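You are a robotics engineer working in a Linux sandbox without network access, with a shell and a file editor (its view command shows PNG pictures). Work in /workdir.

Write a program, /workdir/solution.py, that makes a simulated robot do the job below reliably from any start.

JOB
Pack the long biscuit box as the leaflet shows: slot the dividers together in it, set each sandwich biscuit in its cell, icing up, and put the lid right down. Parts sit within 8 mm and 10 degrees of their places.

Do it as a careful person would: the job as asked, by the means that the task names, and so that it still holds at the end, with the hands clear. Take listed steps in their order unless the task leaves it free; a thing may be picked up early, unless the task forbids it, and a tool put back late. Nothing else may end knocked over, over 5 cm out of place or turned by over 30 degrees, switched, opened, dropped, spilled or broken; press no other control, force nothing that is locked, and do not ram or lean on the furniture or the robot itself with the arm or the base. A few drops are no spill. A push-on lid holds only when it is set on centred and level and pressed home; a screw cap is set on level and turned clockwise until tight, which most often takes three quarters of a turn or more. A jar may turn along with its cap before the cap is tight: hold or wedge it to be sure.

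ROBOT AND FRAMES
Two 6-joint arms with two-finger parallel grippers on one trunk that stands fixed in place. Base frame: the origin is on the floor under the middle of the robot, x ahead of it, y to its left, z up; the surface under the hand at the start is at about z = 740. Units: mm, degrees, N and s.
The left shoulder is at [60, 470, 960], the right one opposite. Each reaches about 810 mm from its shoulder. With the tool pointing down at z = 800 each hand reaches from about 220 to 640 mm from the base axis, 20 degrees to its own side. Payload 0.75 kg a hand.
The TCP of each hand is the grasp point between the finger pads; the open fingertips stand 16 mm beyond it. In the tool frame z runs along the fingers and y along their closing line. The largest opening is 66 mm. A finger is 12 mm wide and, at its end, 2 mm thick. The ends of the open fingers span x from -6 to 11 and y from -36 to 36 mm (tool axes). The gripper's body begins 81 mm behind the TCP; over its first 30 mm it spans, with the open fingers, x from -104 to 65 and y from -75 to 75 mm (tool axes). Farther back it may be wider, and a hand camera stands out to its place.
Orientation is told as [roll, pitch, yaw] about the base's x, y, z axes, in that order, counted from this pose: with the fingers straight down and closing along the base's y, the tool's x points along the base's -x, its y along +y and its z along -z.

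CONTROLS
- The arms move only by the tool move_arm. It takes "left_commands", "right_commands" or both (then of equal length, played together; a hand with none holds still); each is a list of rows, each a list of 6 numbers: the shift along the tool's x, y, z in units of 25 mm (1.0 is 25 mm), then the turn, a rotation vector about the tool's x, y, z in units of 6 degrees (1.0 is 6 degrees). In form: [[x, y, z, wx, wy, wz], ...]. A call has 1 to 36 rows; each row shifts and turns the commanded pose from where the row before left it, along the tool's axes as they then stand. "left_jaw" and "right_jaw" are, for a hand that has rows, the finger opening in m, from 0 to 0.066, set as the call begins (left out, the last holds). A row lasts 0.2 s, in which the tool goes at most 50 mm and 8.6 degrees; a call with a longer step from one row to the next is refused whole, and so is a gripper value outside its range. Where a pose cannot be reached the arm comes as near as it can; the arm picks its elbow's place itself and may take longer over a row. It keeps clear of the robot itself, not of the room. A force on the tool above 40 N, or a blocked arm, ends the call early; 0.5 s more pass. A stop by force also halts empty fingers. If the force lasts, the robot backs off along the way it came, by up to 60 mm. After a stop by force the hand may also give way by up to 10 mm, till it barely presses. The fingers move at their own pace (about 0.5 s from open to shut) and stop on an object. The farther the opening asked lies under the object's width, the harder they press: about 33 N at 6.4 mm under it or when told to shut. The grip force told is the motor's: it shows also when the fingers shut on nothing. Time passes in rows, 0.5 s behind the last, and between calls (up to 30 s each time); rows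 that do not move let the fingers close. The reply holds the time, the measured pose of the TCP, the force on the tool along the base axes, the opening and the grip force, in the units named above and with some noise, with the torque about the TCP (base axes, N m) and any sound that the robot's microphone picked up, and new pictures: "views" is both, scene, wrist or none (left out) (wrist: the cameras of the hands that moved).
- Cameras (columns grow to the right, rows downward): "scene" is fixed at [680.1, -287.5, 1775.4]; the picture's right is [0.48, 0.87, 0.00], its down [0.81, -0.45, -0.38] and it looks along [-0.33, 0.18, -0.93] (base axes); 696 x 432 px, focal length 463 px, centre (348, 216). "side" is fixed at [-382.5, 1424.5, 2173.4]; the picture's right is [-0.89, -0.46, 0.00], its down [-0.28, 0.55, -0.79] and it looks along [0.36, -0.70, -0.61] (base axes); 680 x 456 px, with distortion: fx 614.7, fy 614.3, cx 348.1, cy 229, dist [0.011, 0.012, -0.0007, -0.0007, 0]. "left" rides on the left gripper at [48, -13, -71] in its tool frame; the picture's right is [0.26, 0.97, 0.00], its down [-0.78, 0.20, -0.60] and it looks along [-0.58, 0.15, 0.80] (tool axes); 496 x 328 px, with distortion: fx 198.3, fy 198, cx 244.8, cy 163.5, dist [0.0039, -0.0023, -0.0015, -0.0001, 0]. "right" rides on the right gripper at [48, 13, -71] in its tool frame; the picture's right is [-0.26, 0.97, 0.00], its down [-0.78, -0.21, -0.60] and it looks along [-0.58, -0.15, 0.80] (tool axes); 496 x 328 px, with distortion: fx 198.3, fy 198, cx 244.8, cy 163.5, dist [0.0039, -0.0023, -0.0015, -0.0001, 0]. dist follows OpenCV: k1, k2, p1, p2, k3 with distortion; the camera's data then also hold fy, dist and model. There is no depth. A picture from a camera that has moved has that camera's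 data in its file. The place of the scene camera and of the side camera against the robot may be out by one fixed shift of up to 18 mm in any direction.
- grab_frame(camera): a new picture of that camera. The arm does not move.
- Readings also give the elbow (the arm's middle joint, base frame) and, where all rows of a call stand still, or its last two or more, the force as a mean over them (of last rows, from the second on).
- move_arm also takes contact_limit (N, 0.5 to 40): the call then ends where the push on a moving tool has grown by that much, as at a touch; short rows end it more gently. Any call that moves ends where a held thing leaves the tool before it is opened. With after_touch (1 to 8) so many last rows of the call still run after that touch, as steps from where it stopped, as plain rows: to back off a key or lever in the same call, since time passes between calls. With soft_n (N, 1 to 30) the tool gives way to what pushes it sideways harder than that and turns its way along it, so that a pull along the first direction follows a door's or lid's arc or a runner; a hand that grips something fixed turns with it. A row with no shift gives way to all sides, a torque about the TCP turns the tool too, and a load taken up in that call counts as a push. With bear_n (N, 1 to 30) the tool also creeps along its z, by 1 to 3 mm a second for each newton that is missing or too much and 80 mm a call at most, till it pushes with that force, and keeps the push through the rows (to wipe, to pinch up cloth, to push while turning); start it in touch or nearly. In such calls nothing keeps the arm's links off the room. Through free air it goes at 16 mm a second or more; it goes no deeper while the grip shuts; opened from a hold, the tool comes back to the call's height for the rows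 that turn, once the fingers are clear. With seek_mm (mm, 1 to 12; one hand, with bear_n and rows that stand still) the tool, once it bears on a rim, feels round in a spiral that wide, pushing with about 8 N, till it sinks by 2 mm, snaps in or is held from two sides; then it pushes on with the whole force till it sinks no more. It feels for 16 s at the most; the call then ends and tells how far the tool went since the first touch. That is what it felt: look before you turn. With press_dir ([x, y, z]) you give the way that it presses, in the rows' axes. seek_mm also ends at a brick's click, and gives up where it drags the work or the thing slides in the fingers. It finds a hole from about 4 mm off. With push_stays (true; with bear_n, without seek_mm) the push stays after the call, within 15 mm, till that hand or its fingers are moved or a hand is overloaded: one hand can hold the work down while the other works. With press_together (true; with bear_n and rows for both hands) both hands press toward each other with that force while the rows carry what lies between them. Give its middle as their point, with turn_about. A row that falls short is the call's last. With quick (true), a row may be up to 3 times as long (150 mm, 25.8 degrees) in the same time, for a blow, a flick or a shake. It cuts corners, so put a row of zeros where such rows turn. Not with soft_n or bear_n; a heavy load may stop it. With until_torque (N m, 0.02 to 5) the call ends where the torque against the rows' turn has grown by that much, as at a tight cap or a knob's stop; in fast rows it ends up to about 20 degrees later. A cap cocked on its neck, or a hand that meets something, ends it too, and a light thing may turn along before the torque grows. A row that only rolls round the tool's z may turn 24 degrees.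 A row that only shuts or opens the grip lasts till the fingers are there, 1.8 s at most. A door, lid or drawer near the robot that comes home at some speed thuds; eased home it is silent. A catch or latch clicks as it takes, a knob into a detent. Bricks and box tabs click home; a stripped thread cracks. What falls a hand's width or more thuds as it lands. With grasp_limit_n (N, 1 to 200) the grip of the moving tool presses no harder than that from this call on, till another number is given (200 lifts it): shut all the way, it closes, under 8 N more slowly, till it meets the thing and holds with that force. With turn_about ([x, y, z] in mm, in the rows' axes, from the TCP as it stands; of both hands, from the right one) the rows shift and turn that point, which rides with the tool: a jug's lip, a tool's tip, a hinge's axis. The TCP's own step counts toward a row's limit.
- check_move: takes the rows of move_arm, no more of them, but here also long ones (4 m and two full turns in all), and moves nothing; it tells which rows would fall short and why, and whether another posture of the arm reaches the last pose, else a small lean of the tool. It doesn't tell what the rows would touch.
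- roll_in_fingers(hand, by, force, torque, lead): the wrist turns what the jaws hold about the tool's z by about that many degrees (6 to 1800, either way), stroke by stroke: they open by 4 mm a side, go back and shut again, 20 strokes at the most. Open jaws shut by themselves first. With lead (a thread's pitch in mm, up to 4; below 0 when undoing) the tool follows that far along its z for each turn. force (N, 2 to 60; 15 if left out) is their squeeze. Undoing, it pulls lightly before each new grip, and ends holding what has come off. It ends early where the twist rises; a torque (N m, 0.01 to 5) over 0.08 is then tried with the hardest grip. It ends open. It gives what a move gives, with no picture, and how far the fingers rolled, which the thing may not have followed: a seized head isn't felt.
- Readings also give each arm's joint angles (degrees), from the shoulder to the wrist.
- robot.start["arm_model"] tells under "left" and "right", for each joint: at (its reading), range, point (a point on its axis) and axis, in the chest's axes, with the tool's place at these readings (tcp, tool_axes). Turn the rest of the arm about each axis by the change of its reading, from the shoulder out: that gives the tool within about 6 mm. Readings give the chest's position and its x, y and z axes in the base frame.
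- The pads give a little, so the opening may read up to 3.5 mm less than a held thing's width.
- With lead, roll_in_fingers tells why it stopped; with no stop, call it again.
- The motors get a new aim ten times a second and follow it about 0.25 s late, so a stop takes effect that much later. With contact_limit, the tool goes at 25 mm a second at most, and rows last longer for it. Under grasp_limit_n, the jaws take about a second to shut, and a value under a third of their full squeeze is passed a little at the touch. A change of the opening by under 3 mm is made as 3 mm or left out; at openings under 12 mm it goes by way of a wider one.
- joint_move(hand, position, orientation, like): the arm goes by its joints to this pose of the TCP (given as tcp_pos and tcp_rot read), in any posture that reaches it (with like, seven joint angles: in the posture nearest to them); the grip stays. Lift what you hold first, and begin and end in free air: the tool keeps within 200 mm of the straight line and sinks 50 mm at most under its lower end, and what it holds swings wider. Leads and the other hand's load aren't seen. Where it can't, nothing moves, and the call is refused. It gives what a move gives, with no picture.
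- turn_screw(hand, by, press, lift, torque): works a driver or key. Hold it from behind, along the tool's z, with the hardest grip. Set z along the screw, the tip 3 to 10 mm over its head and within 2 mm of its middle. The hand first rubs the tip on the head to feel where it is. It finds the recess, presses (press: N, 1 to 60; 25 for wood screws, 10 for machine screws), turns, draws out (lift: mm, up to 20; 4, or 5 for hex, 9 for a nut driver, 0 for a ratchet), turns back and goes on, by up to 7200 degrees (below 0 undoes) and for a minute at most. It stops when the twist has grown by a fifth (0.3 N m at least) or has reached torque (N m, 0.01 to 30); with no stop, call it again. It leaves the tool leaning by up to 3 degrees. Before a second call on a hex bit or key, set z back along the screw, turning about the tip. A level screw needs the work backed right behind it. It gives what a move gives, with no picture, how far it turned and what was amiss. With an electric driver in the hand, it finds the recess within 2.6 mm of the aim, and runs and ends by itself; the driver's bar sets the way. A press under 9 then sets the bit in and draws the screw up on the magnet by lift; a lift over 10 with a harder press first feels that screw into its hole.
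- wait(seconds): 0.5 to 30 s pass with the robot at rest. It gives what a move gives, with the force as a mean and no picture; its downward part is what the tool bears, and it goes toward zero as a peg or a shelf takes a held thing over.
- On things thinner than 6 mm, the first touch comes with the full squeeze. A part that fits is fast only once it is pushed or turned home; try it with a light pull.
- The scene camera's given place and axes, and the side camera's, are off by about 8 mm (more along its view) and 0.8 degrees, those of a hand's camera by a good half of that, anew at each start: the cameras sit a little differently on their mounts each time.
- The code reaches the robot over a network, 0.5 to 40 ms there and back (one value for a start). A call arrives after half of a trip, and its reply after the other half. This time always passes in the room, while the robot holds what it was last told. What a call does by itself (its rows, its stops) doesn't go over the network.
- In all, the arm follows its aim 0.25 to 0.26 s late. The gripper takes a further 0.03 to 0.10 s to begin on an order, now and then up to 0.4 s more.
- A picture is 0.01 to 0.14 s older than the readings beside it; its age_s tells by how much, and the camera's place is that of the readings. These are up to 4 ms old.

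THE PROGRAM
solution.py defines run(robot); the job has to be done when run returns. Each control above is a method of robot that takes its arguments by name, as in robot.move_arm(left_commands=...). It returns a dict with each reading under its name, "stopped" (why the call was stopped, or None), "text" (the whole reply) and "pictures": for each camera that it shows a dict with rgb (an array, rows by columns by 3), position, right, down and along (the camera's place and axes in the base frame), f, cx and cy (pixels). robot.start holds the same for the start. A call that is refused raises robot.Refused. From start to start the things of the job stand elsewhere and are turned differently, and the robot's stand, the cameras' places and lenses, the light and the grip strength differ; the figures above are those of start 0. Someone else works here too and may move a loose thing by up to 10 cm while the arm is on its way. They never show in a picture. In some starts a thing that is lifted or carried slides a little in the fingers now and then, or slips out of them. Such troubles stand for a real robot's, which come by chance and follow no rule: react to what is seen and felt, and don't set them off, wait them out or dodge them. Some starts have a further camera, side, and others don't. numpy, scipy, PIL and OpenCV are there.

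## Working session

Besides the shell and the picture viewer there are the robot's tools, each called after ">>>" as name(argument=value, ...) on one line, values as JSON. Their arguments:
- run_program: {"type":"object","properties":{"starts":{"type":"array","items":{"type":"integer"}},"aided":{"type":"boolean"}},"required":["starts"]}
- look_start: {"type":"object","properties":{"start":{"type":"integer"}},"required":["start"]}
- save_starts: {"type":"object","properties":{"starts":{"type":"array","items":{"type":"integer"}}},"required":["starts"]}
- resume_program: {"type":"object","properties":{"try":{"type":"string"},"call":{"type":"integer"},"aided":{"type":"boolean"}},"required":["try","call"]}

Start 0 reads:
time: 0.0
left_tcp_pos: [335.5, 109.9, 990.5]
left_tcp_rot: [1.0, 0.8, -0.2]
left_contact_force: [-0.3, 0.1, 0.5]
left_moment: [0.02, 0.0, 0.03]
left_opening: 66.0
left_grip_force: 0.1
left_joint angles: [52.6, 20.2, 0.0, 75.6, 0.0, 85.5, 52.3]
left_elbow: [157.1, 343.0, 1220.9]
right_tcp_pos: [268.0, -107.8, 1075.3]
right_tcp_rot: [-1.1, 0.6, 0.3]
right_contact_force: [-0.7, -0.2, 0.0]
right_moment: [-0.01, -0.03, 0.02]
right_opening: 66.0
right_grip_force: 0.0
right_joint angles: [60.1, 12.8, 0.0, 70.5, 0.1, 98.1, 59.8]
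right_elbow: [121.9, -361.9, 1238.9]
chest position: [0.0, 0.1, 959.9]
chest axes: [[1.0, 0.0, 0.0], [0.0, 1.0, 0.0], [0.0, 0.0, 1.0]]
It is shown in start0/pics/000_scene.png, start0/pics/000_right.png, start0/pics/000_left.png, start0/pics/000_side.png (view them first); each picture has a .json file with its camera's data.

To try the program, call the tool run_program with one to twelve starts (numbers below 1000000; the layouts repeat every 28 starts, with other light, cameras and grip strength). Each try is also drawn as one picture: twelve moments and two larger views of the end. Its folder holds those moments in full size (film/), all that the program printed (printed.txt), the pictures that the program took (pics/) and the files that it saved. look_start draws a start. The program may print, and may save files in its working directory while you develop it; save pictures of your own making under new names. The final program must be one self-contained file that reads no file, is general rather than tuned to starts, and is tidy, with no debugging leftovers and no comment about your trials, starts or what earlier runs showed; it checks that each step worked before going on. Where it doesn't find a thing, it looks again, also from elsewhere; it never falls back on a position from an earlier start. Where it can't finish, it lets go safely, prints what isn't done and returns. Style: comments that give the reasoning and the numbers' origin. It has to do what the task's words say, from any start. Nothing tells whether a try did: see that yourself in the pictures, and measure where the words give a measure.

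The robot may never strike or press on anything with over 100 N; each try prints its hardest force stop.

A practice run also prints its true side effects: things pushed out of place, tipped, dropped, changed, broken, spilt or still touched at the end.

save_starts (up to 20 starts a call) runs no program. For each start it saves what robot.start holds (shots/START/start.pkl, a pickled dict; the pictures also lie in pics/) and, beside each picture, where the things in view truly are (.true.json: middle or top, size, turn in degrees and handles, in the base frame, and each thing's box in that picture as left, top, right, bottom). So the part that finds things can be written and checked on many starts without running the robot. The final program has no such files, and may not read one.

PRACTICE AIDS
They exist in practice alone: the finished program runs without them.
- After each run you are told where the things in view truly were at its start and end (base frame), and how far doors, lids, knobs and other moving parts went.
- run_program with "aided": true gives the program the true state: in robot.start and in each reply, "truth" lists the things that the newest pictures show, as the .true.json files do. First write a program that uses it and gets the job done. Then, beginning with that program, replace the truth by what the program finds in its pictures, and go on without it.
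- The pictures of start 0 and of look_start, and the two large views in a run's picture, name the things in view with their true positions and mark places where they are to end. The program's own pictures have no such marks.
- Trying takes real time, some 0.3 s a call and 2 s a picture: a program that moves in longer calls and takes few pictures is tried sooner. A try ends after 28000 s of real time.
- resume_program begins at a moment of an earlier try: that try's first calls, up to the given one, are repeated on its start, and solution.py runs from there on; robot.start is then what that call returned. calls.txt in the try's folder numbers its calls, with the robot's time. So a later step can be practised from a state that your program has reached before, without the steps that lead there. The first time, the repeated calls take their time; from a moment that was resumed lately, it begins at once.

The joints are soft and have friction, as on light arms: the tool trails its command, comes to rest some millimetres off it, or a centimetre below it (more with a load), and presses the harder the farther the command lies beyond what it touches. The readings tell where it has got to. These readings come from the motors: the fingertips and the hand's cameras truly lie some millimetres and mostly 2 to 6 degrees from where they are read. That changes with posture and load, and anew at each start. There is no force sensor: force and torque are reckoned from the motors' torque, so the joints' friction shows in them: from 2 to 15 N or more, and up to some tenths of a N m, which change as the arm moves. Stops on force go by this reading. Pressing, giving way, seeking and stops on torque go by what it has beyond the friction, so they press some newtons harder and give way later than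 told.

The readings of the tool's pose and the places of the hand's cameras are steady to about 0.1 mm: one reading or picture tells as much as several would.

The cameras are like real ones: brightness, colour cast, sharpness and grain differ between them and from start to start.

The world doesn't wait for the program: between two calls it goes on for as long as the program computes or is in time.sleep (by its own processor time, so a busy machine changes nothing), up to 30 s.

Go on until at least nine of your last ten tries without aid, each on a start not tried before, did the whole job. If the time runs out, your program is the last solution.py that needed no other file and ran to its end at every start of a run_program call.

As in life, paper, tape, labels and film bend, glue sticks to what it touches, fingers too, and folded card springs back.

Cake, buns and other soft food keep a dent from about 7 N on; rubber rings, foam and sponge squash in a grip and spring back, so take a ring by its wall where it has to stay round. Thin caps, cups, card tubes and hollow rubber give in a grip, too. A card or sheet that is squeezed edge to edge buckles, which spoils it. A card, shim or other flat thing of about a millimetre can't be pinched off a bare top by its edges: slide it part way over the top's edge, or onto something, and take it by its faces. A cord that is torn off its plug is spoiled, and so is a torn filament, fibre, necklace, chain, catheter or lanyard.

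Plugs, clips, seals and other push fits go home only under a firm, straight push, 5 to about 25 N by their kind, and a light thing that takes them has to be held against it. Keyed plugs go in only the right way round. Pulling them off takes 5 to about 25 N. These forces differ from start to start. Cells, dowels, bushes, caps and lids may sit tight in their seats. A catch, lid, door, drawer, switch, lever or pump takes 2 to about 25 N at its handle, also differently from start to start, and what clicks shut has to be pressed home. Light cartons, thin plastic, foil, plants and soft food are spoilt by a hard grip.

```bash
cd /workdir; ls -laR . | head -50; cat start0/pics/*.json; nproc; free -g; python3 -c "import cv2, scipy, numpy; print(cv2.__version__, scipy.__version__, numpy.__version__)"; pip list 2>/dev/null
```

```text
.:
total 16
drwxr-xr-x  4 agent agent 4096 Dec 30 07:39 .
drwxr-xr-x 22 root  root  4096 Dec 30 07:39 ..
drwxr-xr-x  2 agent agent 4096 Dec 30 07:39 pics
drwxr-xr-x  3 agent agent 4096 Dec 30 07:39 start0

./pics:
total 8
drwxr-xr-x 2 agent agent 4096 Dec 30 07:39 .
drwxr-xr-x 4 agent agent 4096 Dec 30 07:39 ..

./start0:
total 12
drwxr-xr-x 3 agent agent 4096 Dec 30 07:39 .
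drwxr-xr-x 4 agent agent 4096 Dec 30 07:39 ..
drwxr-xr-x 2 agent agent 4096 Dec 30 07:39 pics

./start0/pics:
total 1400
drwxr-xr-x 2 agent agent   4096 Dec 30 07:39 .
drwxr-xr-x 3 agent agent   4096 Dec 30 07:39 ..
-rw-r--r-- 1 agent agent    275 Jan  1  1970 000_left.json
-rw-r--r-- 1 agent agent 275862 Jan  1  1970 000_left.png
-rw-r--r-- 1 agent agent    277 Jan  1  1970 000_right.json
-rw-r--r-- 1 agent agent 228964 Jan  1  1970 000_right.png
-rw-r--r-- 1 agent agent    193 Jan  1  1970 000_scene.json
-rw-r--r-- 1 agent agent 487537 Jan  1  1970 000_scene.png
-rw-r--r-- 1 agent agent    276 Jan  1  1970 000_side.json
-rw-r--r-- 1 agent agent 406413 Jan  1  1970 000_side.png
{"position": [287.1, 96.5, 1062.0], "right": [-0.2523, 0.9673, 0.0227], "down": [0.7842, 0.1907, 0.5905], "along": [0.5669, 0.1669, -0.8067], "f": 198.3, "cx": 244.8, "cy": 163.5, "fy": 198.0, "dist": [0.0039, -0.0023, -0.0015, -0.0001, 0], "model": "radial", "age_s": 0.015}{"position": [221.0, -92.8, 1146.5], "right": [0.2503, 0.9679, -0.0192], "down": [0.7831, -0.1907, 0.592], "along": [0.5694, -0.1633, -0.8057], "f": 198.3, "cx": 244.8, "cy": 163.5, "fy": 198.0, "dist": [0.0039, -0.0023, -0.0015, -0.0001, 0], "model": "radial", "age_s": 0.032}{"position": [680.1, -287.5, 1775.4], "right": [0.485, 0.8745, 0.0], "down": [0.8091, -0.4487, -0.3795], "along": [-0.3318, 0.184, -0.9252], "f": 462.8, "cx": 348.0, "cy": 216.0, "age_s": 0.02}{"position": [-382.5, 1424.5, 2173.4], "right": [-0.8896, -0.4567, 0.0], "down": [-0.2801, 0.5455, -0.7899], "along": [0.3607, -0.7027, -0.6132], "f": 614.7, "cx": 348.1, "cy": 229.0, "fy": 614.3, "dist": [0.011, 0.012, -0.0007, -0.0007, 0], "model": "radial", "age_s": 0.038}2
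               total        used        free      shared  buff/cache   available
Mem:               3           0           3           0           0           3
Swap:              0           0           0
4.12.0 1.16.1 2.3.5
```

View /workdir/start0/pics/000_scene.png

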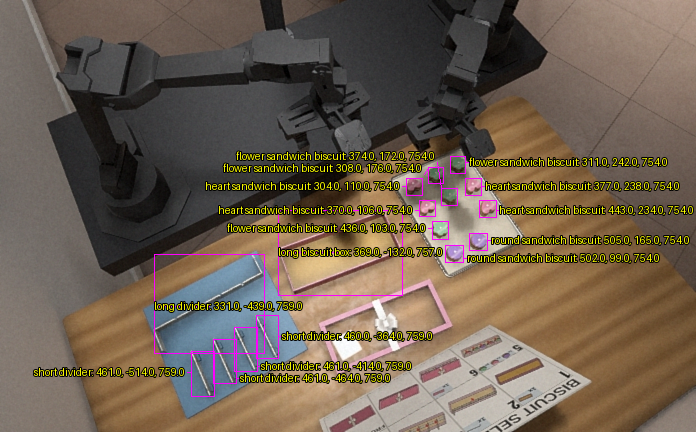

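View /workdir/start0/pics/000_right.png

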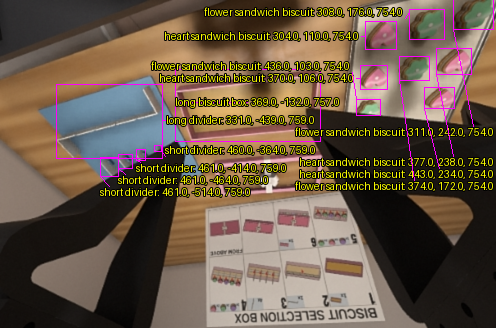

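View /workdir/start0/pics/000_left.png

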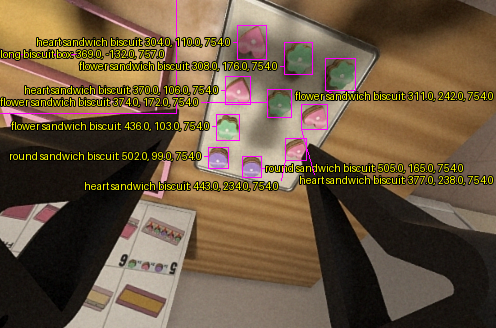

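View /workdir/start0/pics/000_side.png

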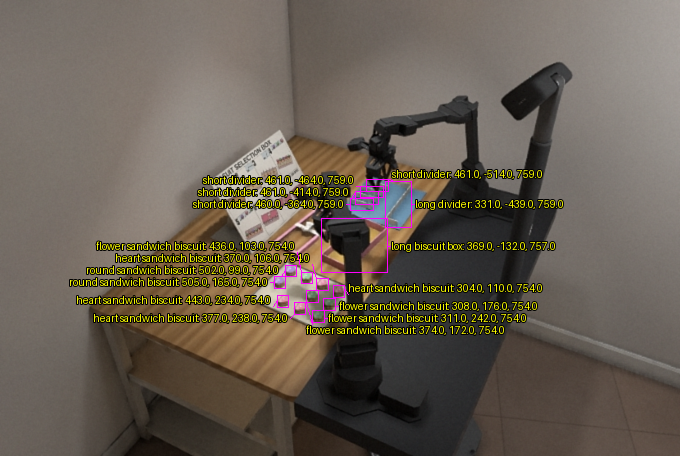

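>>> save_starts(starts=[0,1,2,3,4,5,6,7,8,9,10,11,12,13])

```text
shots/0: start.pkl, pics/000_scene.true.json, pics/000_right.true.json, pics/000_left.true.json, pics/000_side.true.json
shots/1: start.pkl, pics/000_scene.true.json, pics/000_right.true.json, pics/000_left.true.json, pics/000_side.true.json
shots/2: start.pkl, pics/000_scene.true.json, pics/000_right.true.json, pics/000_left.true.json, pics/000_side.true.json
shots/3: start.pkl, pics/000_scene.true.json, pics/000_right.true.json, pics/000_left.true.json, pics/000_side.true.json
shots/4: start.pkl, pics/000_scene.true.json, pics/000_right.true.json, pics/000_left.true.json, pics/000_side.true.json
shots/5: start.pkl, pics/000_scene.true.json, pics/000_right.true.json, pics/000_left.true.json, pics/000_side.true.json
shots/6: start.pkl, pics/000_scene.true.json, pics/000_right.true.json, pics/000_left.true.json, pics/000_side.true.json
shots/7: start.pkl, pics/000_scene.true.json, pics/000_right.true.json, pics/000_left.true.json, pics/000_side.true.json
shots/8: start.pkl, pics/000_scene.true.json, pics/000_right.true.json, pics/000_left.true.json, pics/000_side.true.json
shots/9: start.pkl, pics/000_scene.true.json, pics/000_right.true.json, pics/000_left.true.json, pics/000_side.true.json
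shots/10: start.pkl, pics/000_scene.true.json, pics/000_right.true.json, pics/000_left.true.json, pics/000_side.true.json
shots/11: start.pkl, pics/000_scene.true.json, pics/000_right.true.json, pics/000_left.true.json, pics/000_side.true.json
shots/12: start.pkl, pics/000_scene.true.json, pics/000_right.true.json, pics/000_left.true.json, pics/000_side.true.json
shots/13: start.pkl, pics/000_scene.true.json, pics/000_right.true.json, pics/000_left.true.json, pics/000_side.true.json
```

>>> look_start(start=1)

```text
time: 0.0
left_tcp_pos: [360.5, 326.6, 1004.9]
left_tcp_rot: [0.5, 1.0, -0.1]
left_contact_force: [-1.2, -0.4, -0.3]
left_moment: [0.01, 0.01, 0.04]
left_opening: 65.9
left_grip_force: 0.1
left_joint angles: [25.6, -3.2, 0.0, 104.3, -0.1, 80.0, 25.4]
left_elbow: [98.1, 452.1, 1263.0]
right_tcp_pos: [280.1, -68.2, 1071.9]
right_tcp_rot: [-1.1, 0.6, 0.3]
right_contact_force: [0.2, 0.3, 2.0]
right_moment: [0.02, 0.04, 0.0]
right_opening: 65.9
right_grip_force: 0.2
right_joint angles: [61.3, 22.0, 0.0, 57.4, 0.0, 101.9, 61.0]
right_elbow: [141.4, -323.0, 1216.0]
chest position: [-0.1, 0.2, 959.9]
chest axes: [[1.0, 0.0004, 0.0], [-0.0004, 1.0, 0.0], [0.0, 0.0, 1.0]]
pictures: runs/002_start1/pics/000_scene.png, runs/002_start1/pics/000_right.png, runs/002_start1/pics/000_left.png, runs/002_start1/pics/000_side.png
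```

```bash
cd /workdir; ls -R shots/0; cat shots/0/pics/000_scene.true.json; python3 -c "
import pickle
s=pickle.load(open('shots/0/start.pkl','rb'))
for k,v in s.items():
    if k=='pictures':
        for c,p in v.items(): print(c,{a:(b if a!='rgb' else b.shape) for a,b in p.items()})
    else: print(k,v)
"
```

```text
shots/0:
pics
start.pkl

shots/0/pics:
000_left.json
000_left.png
000_left.true.json
000_right.json
000_right.png
000_right.true.json
000_scene.json
000_scene.png
000_scene.true.json
000_side.json
000_side.png
000_side.true.json
{"time_s": 0.0, "things": [{"name": "long biscuit box", "centre": [369.0, -132.0, 757.0], "size": [263.0, 107.0, 35.0], "yaw": -98.0, "tilt": 0, "foot_top_z": [740.0, 775.0], "box": [278, 210, 402, 295]}, {"name": "long divider", "centre": [331.0, -439.0, 759.0], "size": [256.0, 100.0, 26.0], "yaw": -90.0, "tilt": 0, "foot_top_z": [746.0, 772.0], "box": [154, 254, 264, 353]}, {"name": "short divider", "centre": [460.0, -364.0, 759.0], "size": [100.0, 2.0, 26.0], "yaw": 0.0, "tilt": 0, "foot_top_z": [746.0, 772.0], "box": [256, 315, 278, 358]}, {"name": "short divider", "centre": [461.0, -414.0, 759.0], "size": [100.0, 2.0, 26.0], "yaw": 0.0, "tilt": 0, "foot_top_z": [746.0, 772.0], "box": [234, 327, 257, 371]}, {"name": "short divider", "centre": [461.0, -464.0, 759.0], "size": [100.0, 2.0, 26.0], "yaw": 0.0, "tilt": 0, "foot_top_z": [746.0, 772.0], "box": [213, 339, 236, 383]}, {"name": "short divider", "centre": [461.0, -514.0, 759.0], "size": [100.0, 2.0, 26.0], "yaw": 0.0, "tilt": 0, "foot_top_z": [746.0, 772.0], "box": [191, 351, 214, 396]}, {"name": "heart sandwich biscuit", "centre": [370.0, 106.0, 754.0], "size": [39.0, 35.0, 21.0], "yaw": -93.0, "tilt": 0, "foot_top_z": [744.0, 765.0], "box": [419, 200, 435, 216]}, {"name":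 "flower sandwich biscuit", "centre": [311.0, 242.0, 754.0], "size": [39.0, 36.0, 21.0], "yaw": -93.0, "tilt": 0, "foot_top_z": [744.0, 765.0], "box": [450, 156, 465, 173]}, {"name": "round sandwich biscuit", "centre": [505.0, 165.0, 754.0], "size": [38.0, 38.0, 21.0], "yaw": -93.0, "tilt": 0, "foot_top_z": [744.0, 765.0], "box": [469, 233, 487, 250]}, {"name": "heart sandwich biscuit", "centre": [377.0, 238.0, 754.0], "size": [39.0, 35.0, 21.0], "yaw": -93.0, "tilt": 0, "foot_top_z": [744.0, 765.0], "box": [465, 178, 481, 195]}, {"name": "flower sandwich biscuit", "centre": [436.0, 103.0, 754.0], "size": [39.0, 36.0, 21.0], "yaw": -93.0, "tilt": 0, "foot_top_z": [744.0, 765.0], "box": [432, 221, 448, 239]}, {"name": "flower sandwich biscuit", "centre": [308.0, 176.0, 754.0], "size": [39.0, 36.0, 21.0], "yaw": -93.0, "tilt": 0, "foot_top_z": [744.0, 765.0], "box": [428, 167, 443, 183]}, {"name": "heart sandwich biscuit", "centre": [443.0, 234.0, 754.0], "size": [39.0, 35.0, 21.0], "yaw": -93.0, "tilt": 0, "foot_top_z": [744.0, 765.0], "box": [479, 200, 496, 217]}, {"name": "round sandwich biscuit", "centre": [502.0, 99.0, 754.0], "size": [38.0, 38.0, 21.0], "yaw": -93.0, "tilt": 0, "foot_top_z": [744.0, 765.0], "box": [445, 245, 463, 262]}, {"name": "flower sandwich biscuit", "centre": [374.0, 172.0, 754.0], "size": [39.0, 36.0, 21.0], "yaw": -93.0, "tilt": 0, "foot_top_z": [744.0, 765.0], "box": [441, 188, 457, 205]}, {"name": "heart sandwich biscuit", "centre": [304.0, 110.0, 754.0], "size": [39.0, 35.0, 21.0], "yaw": -93.0, "tilt": 0, "foot_top_z": [744.0, 765.0], "box": [406, 178, 422, 195]}]}stopped None
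text time: 0.0
left_tcp_pos: [335.5, 109.9, 990.5]
left_tcp_rot: [1.0, 0.8, -0.2]
left_contact_force: [-0.3, 0.1, 0.5]
left_moment: [0.02, 0.0, 0.03]
left_opening: 66.0
left_grip_force: 0.1
left_joint angles: [52.6, 20.2, 0.0, 75.6, 0.0, 85.5, 52.3]
left_elbow: [157.1, 343.0, 1220.9]
right_tcp_pos: [268.0, -107.8, 1075.3]
right_tcp_rot: [-1.1, 0.6, 0.3]
right_contact_force: [-0.7, -0.2, 0.0]
right_moment: [-0.01, -0.03, 0.02]
right_opening: 66.0
right_grip_force: 0.0
right_joint angles: [60.1, 12.8, 0.0, 70.5, 0.1, 98.1, 59.8]
right_elbow: [121.9, -361.9, 1238.9]
chest position: [0.0, 0.1, 959.9]
chest axes: [[1.0, 0.0, 0.0], [0.0, 1.0, 0.0], [0.0, 0.0, 1.0]]
time 0.0
left_tcp_pos [335.5, 109.9, 990.5]
left_tcp_rot [1.0, 0.8, -0.2]
left_contact_force [-0.3, 0.1, 0.5]
left_moment [0.02, 0.0, 0.03]
left_opening 66.0
left_grip_force 0.1
left_joint angles [52.6, 20.2, 0.0, 75.6, 0.0, 85.5, 52.3]
left_elbow [157.1, 343.0, 1220.9]
right_tcp_pos [268.0, -107.8, 1075.3]
right_tcp_rot [-1.1, 0.6, 0.3]
right_contact_force [-0.7, -0.2, 0.0]
right_moment [-0.01, -0.03, 0.02]
right_opening 66.0
right_grip_force 0.0
right_joint angles [60.1, 12.8, 0.0, 70.5, 0.1, 98.1, 59.8]
right_elbow [121.9, -361.9, 1238.9]
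chest position [0.0, 0.1, 959.9]
chest axes [[1.0, 0.0, 0.0], [0.0, 1.0, 0.0], [0.0, 0.0, 1.0]]
scene {'position': array([ 680.1, -287.5, 1775.4]), 'right': array([0.485 , 0.8745, 0.    ]), 'down': array([ 0.8091, -0.4487, -0.3795]), 'along': array([-0.3318,  0.184 , -0.9252]), 'f': 462.8, 'cx': 348.0, 'cy': 216.0, 'age_s': 0.02, 'rgb': (432, 696, 3)}
right {'position': array([ 221. ,  -92.8, 1146.5]), 'right': array([ 0.2503,  0.9679, -0.0192]), 'down': array([ 0.7831, -0.1907,  0.592 ]), 'along': array([ 0.5694, -0.1633, -0.8057]), 'f': 198.3, 'cx': 244.8, 'cy': 163.5, 'fy': 198.0, 'dist': array([ 0.0039, -0.0023, -0.0015, -0.0001,  0.    ]), 'model': 'radial', 'age_s': 0.032, 'rgb': (328, 496, 3)}
left {'position': array([ 287.1,   96.5, 1062. ]), 'right': array([-0.2523,  0.9673,  0.0227]), 'down': array([0.7842, 0.1907, 0.5905]), 'along': array([ 0.5669,  0.1669, -0.8067]), 'f': 198.3, 'cx': 244.8, 'cy': 163.5, 'fy': 198.0, 'dist': array([ 0.0039, -0.0023, -0.0015, -0.0001,  0.    ]), 'model': 'radial', 'age_s': 0.015, 'rgb': (328, 496, 3)}
side {'position': array([-382.5, 1424.5, 2173.4]), 'right': array([-0.8896, -0.4567,  0.    ]), 'down': array([-0.2801,  0.5455, -0.7899]), 'along': array([ 0.3607, -0.7027, -0.6132]), 'f': 614.7, 'cx': 348.1, 'cy': 229.0, 'fy': 614.3, 'dist': array([ 0.011 ,  0.012 , -0.0007, -0.0007,  0.    ]), 'model': 'radial', 'age_s': 0.038, 'rgb': (456, 680, 3)}
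arm_model {'left': {'at': [52.58, 20.21, 0.0, 75.64, 0.04, 85.48, 52.27], 'range': [[-175.0, 175.0], [-104.0, 70.0], [0.0, 0.0], [2.0, 178.0], [-175.0, 175.0], [-105.0, 126.0], [-175.0, 175.0]], 'point': [[60.0, 470.0, -48.0], [60.0, 470.0, 0.0], [60.0, 470.0, 0.0], [156.9, 343.3, 261.0], [277.9, 185.3, 240.6], [338.3, 106.3, 230.4], [336.8, 108.2, 125.6]], 'axis': [[0.0, 0.0, -1.0], [0.7942, 0.6077, 0.0], [0.0, 0.0, 0.0], [0.7942, 0.6077, 0.0], [-0.6045, 0.79, 0.102], [0.7941, 0.6078, -0.0006], [0.0146, -0.018, 0.9997]], 'slides': [False, False, False, False, False, False, False], 'tcp': [335.5, 109.9, 30.7], 'tool_axes': [[-0.9999, 0.0044, 0.0139], [0.0046, 0.9998, 0.018], [-0.0138, 0.018, -0.9997]]}, 'right': {'at': [60.11, 12.76, 0.0, 70.46, 0.05, 98.07, 59.79], 'range': [[-175.0, 175.0], [-104.0, 70.0], [0.0, 0.0], [2.0, 178.0], [-175.0, 175.0], [-105.0, 126.0], [-175.0, 175.0]], 'point': [[60.0, -470.0, -48.1], [60.0, -470.0, 0.0], [60.0, -470.0, 0.0], [122.0, -362.2, 279.4], [220.9, -190.0, 303.1], [270.4, -103.9, 314.9], [269.2, -105.9, 210.1]], 'axis': [[0.0, 0.0, 1.0], [-0.867, 0.4983, 0.0], [0.0, 0.0, 0.0], [-0.867, 0.4983, 0.0], [0.4948, 0.8609, 0.1181], [-0.8671, 0.4982, 0.0009], [-0.012, -0.019, -0.9997]], 'slides': [False, False, False, False, False, False, False], 'tcp': [268.1, -107.7, 115.2], 'tool_axes': [[-0.9999, -0.0049, 0.0113], [-0.0051, 0.9998, -0.0189], [-0.0112, -0.019, -0.9998]]}}
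```

>>> save_starts(starts=[14,15,16,17,18,19,20,21,22,23,24,25,26,27])

```text
shots/14: start.pkl, pics/000_scene.true.json, pics/000_right.true.json, pics/000_left.true.json, pics/000_side.true.json
shots/15: start.pkl, pics/000_scene.true.json, pics/000_right.true.json, pics/000_left.true.json, pics/000_side.true.json
shots/16: start.pkl, pics/000_scene.true.json, pics/000_right.true.json, pics/000_left.true.json, pics/000_side.true.json
shots/17: start.pkl, pics/000_scene.true.json, pics/000_right.true.json, pics/000_left.true.json, pics/000_side.true.json
shots/18: start.pkl, pics/000_scene.true.json, pics/000_right.true.json, pics/000_left.true.json, pics/000_side.true.json
shots/19: start.pkl, pics/000_scene.true.json, pics/000_right.true.json, pics/000_left.true.json, pics/000_side.true.json
shots/20: start.pkl, pics/000_scene.true.json, pics/000_right.true.json, pics/000_left.true.json, pics/000_side.true.json
shots/21: start.pkl, pics/000_scene.true.json, pics/000_right.true.json, pics/000_left.true.json, pics/000_side.true.json
shots/22: start.pkl, pics/000_scene.true.json, pics/000_right.true.json, pics/000_left.true.json, pics/000_side.true.json
shots/23: start.pkl, pics/000_scene.true.json, pics/000_right.true.json, pics/000_left.true.json, pics/000_side.true.json
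shots/24: start.pkl, pics/000_scene.true.json, pics/000_right.true.json, pics/000_left.true.json, pics/000_side.true.json
shots/25: start.pkl, pics/000_scene.true.json, pics/000_right.true.json, pics/000_left.true.json, pics/000_side.true.json
shots/26: start.pkl, pics/000_scene.true.json, pics/000_right.true.json, pics/000_left.true.json, pics/000_side.true.json
shots/27: start.pkl, pics/000_scene.true.json, pics/000_right.true.json, pics/000_left.true.json, pics/000_side.true.json
```

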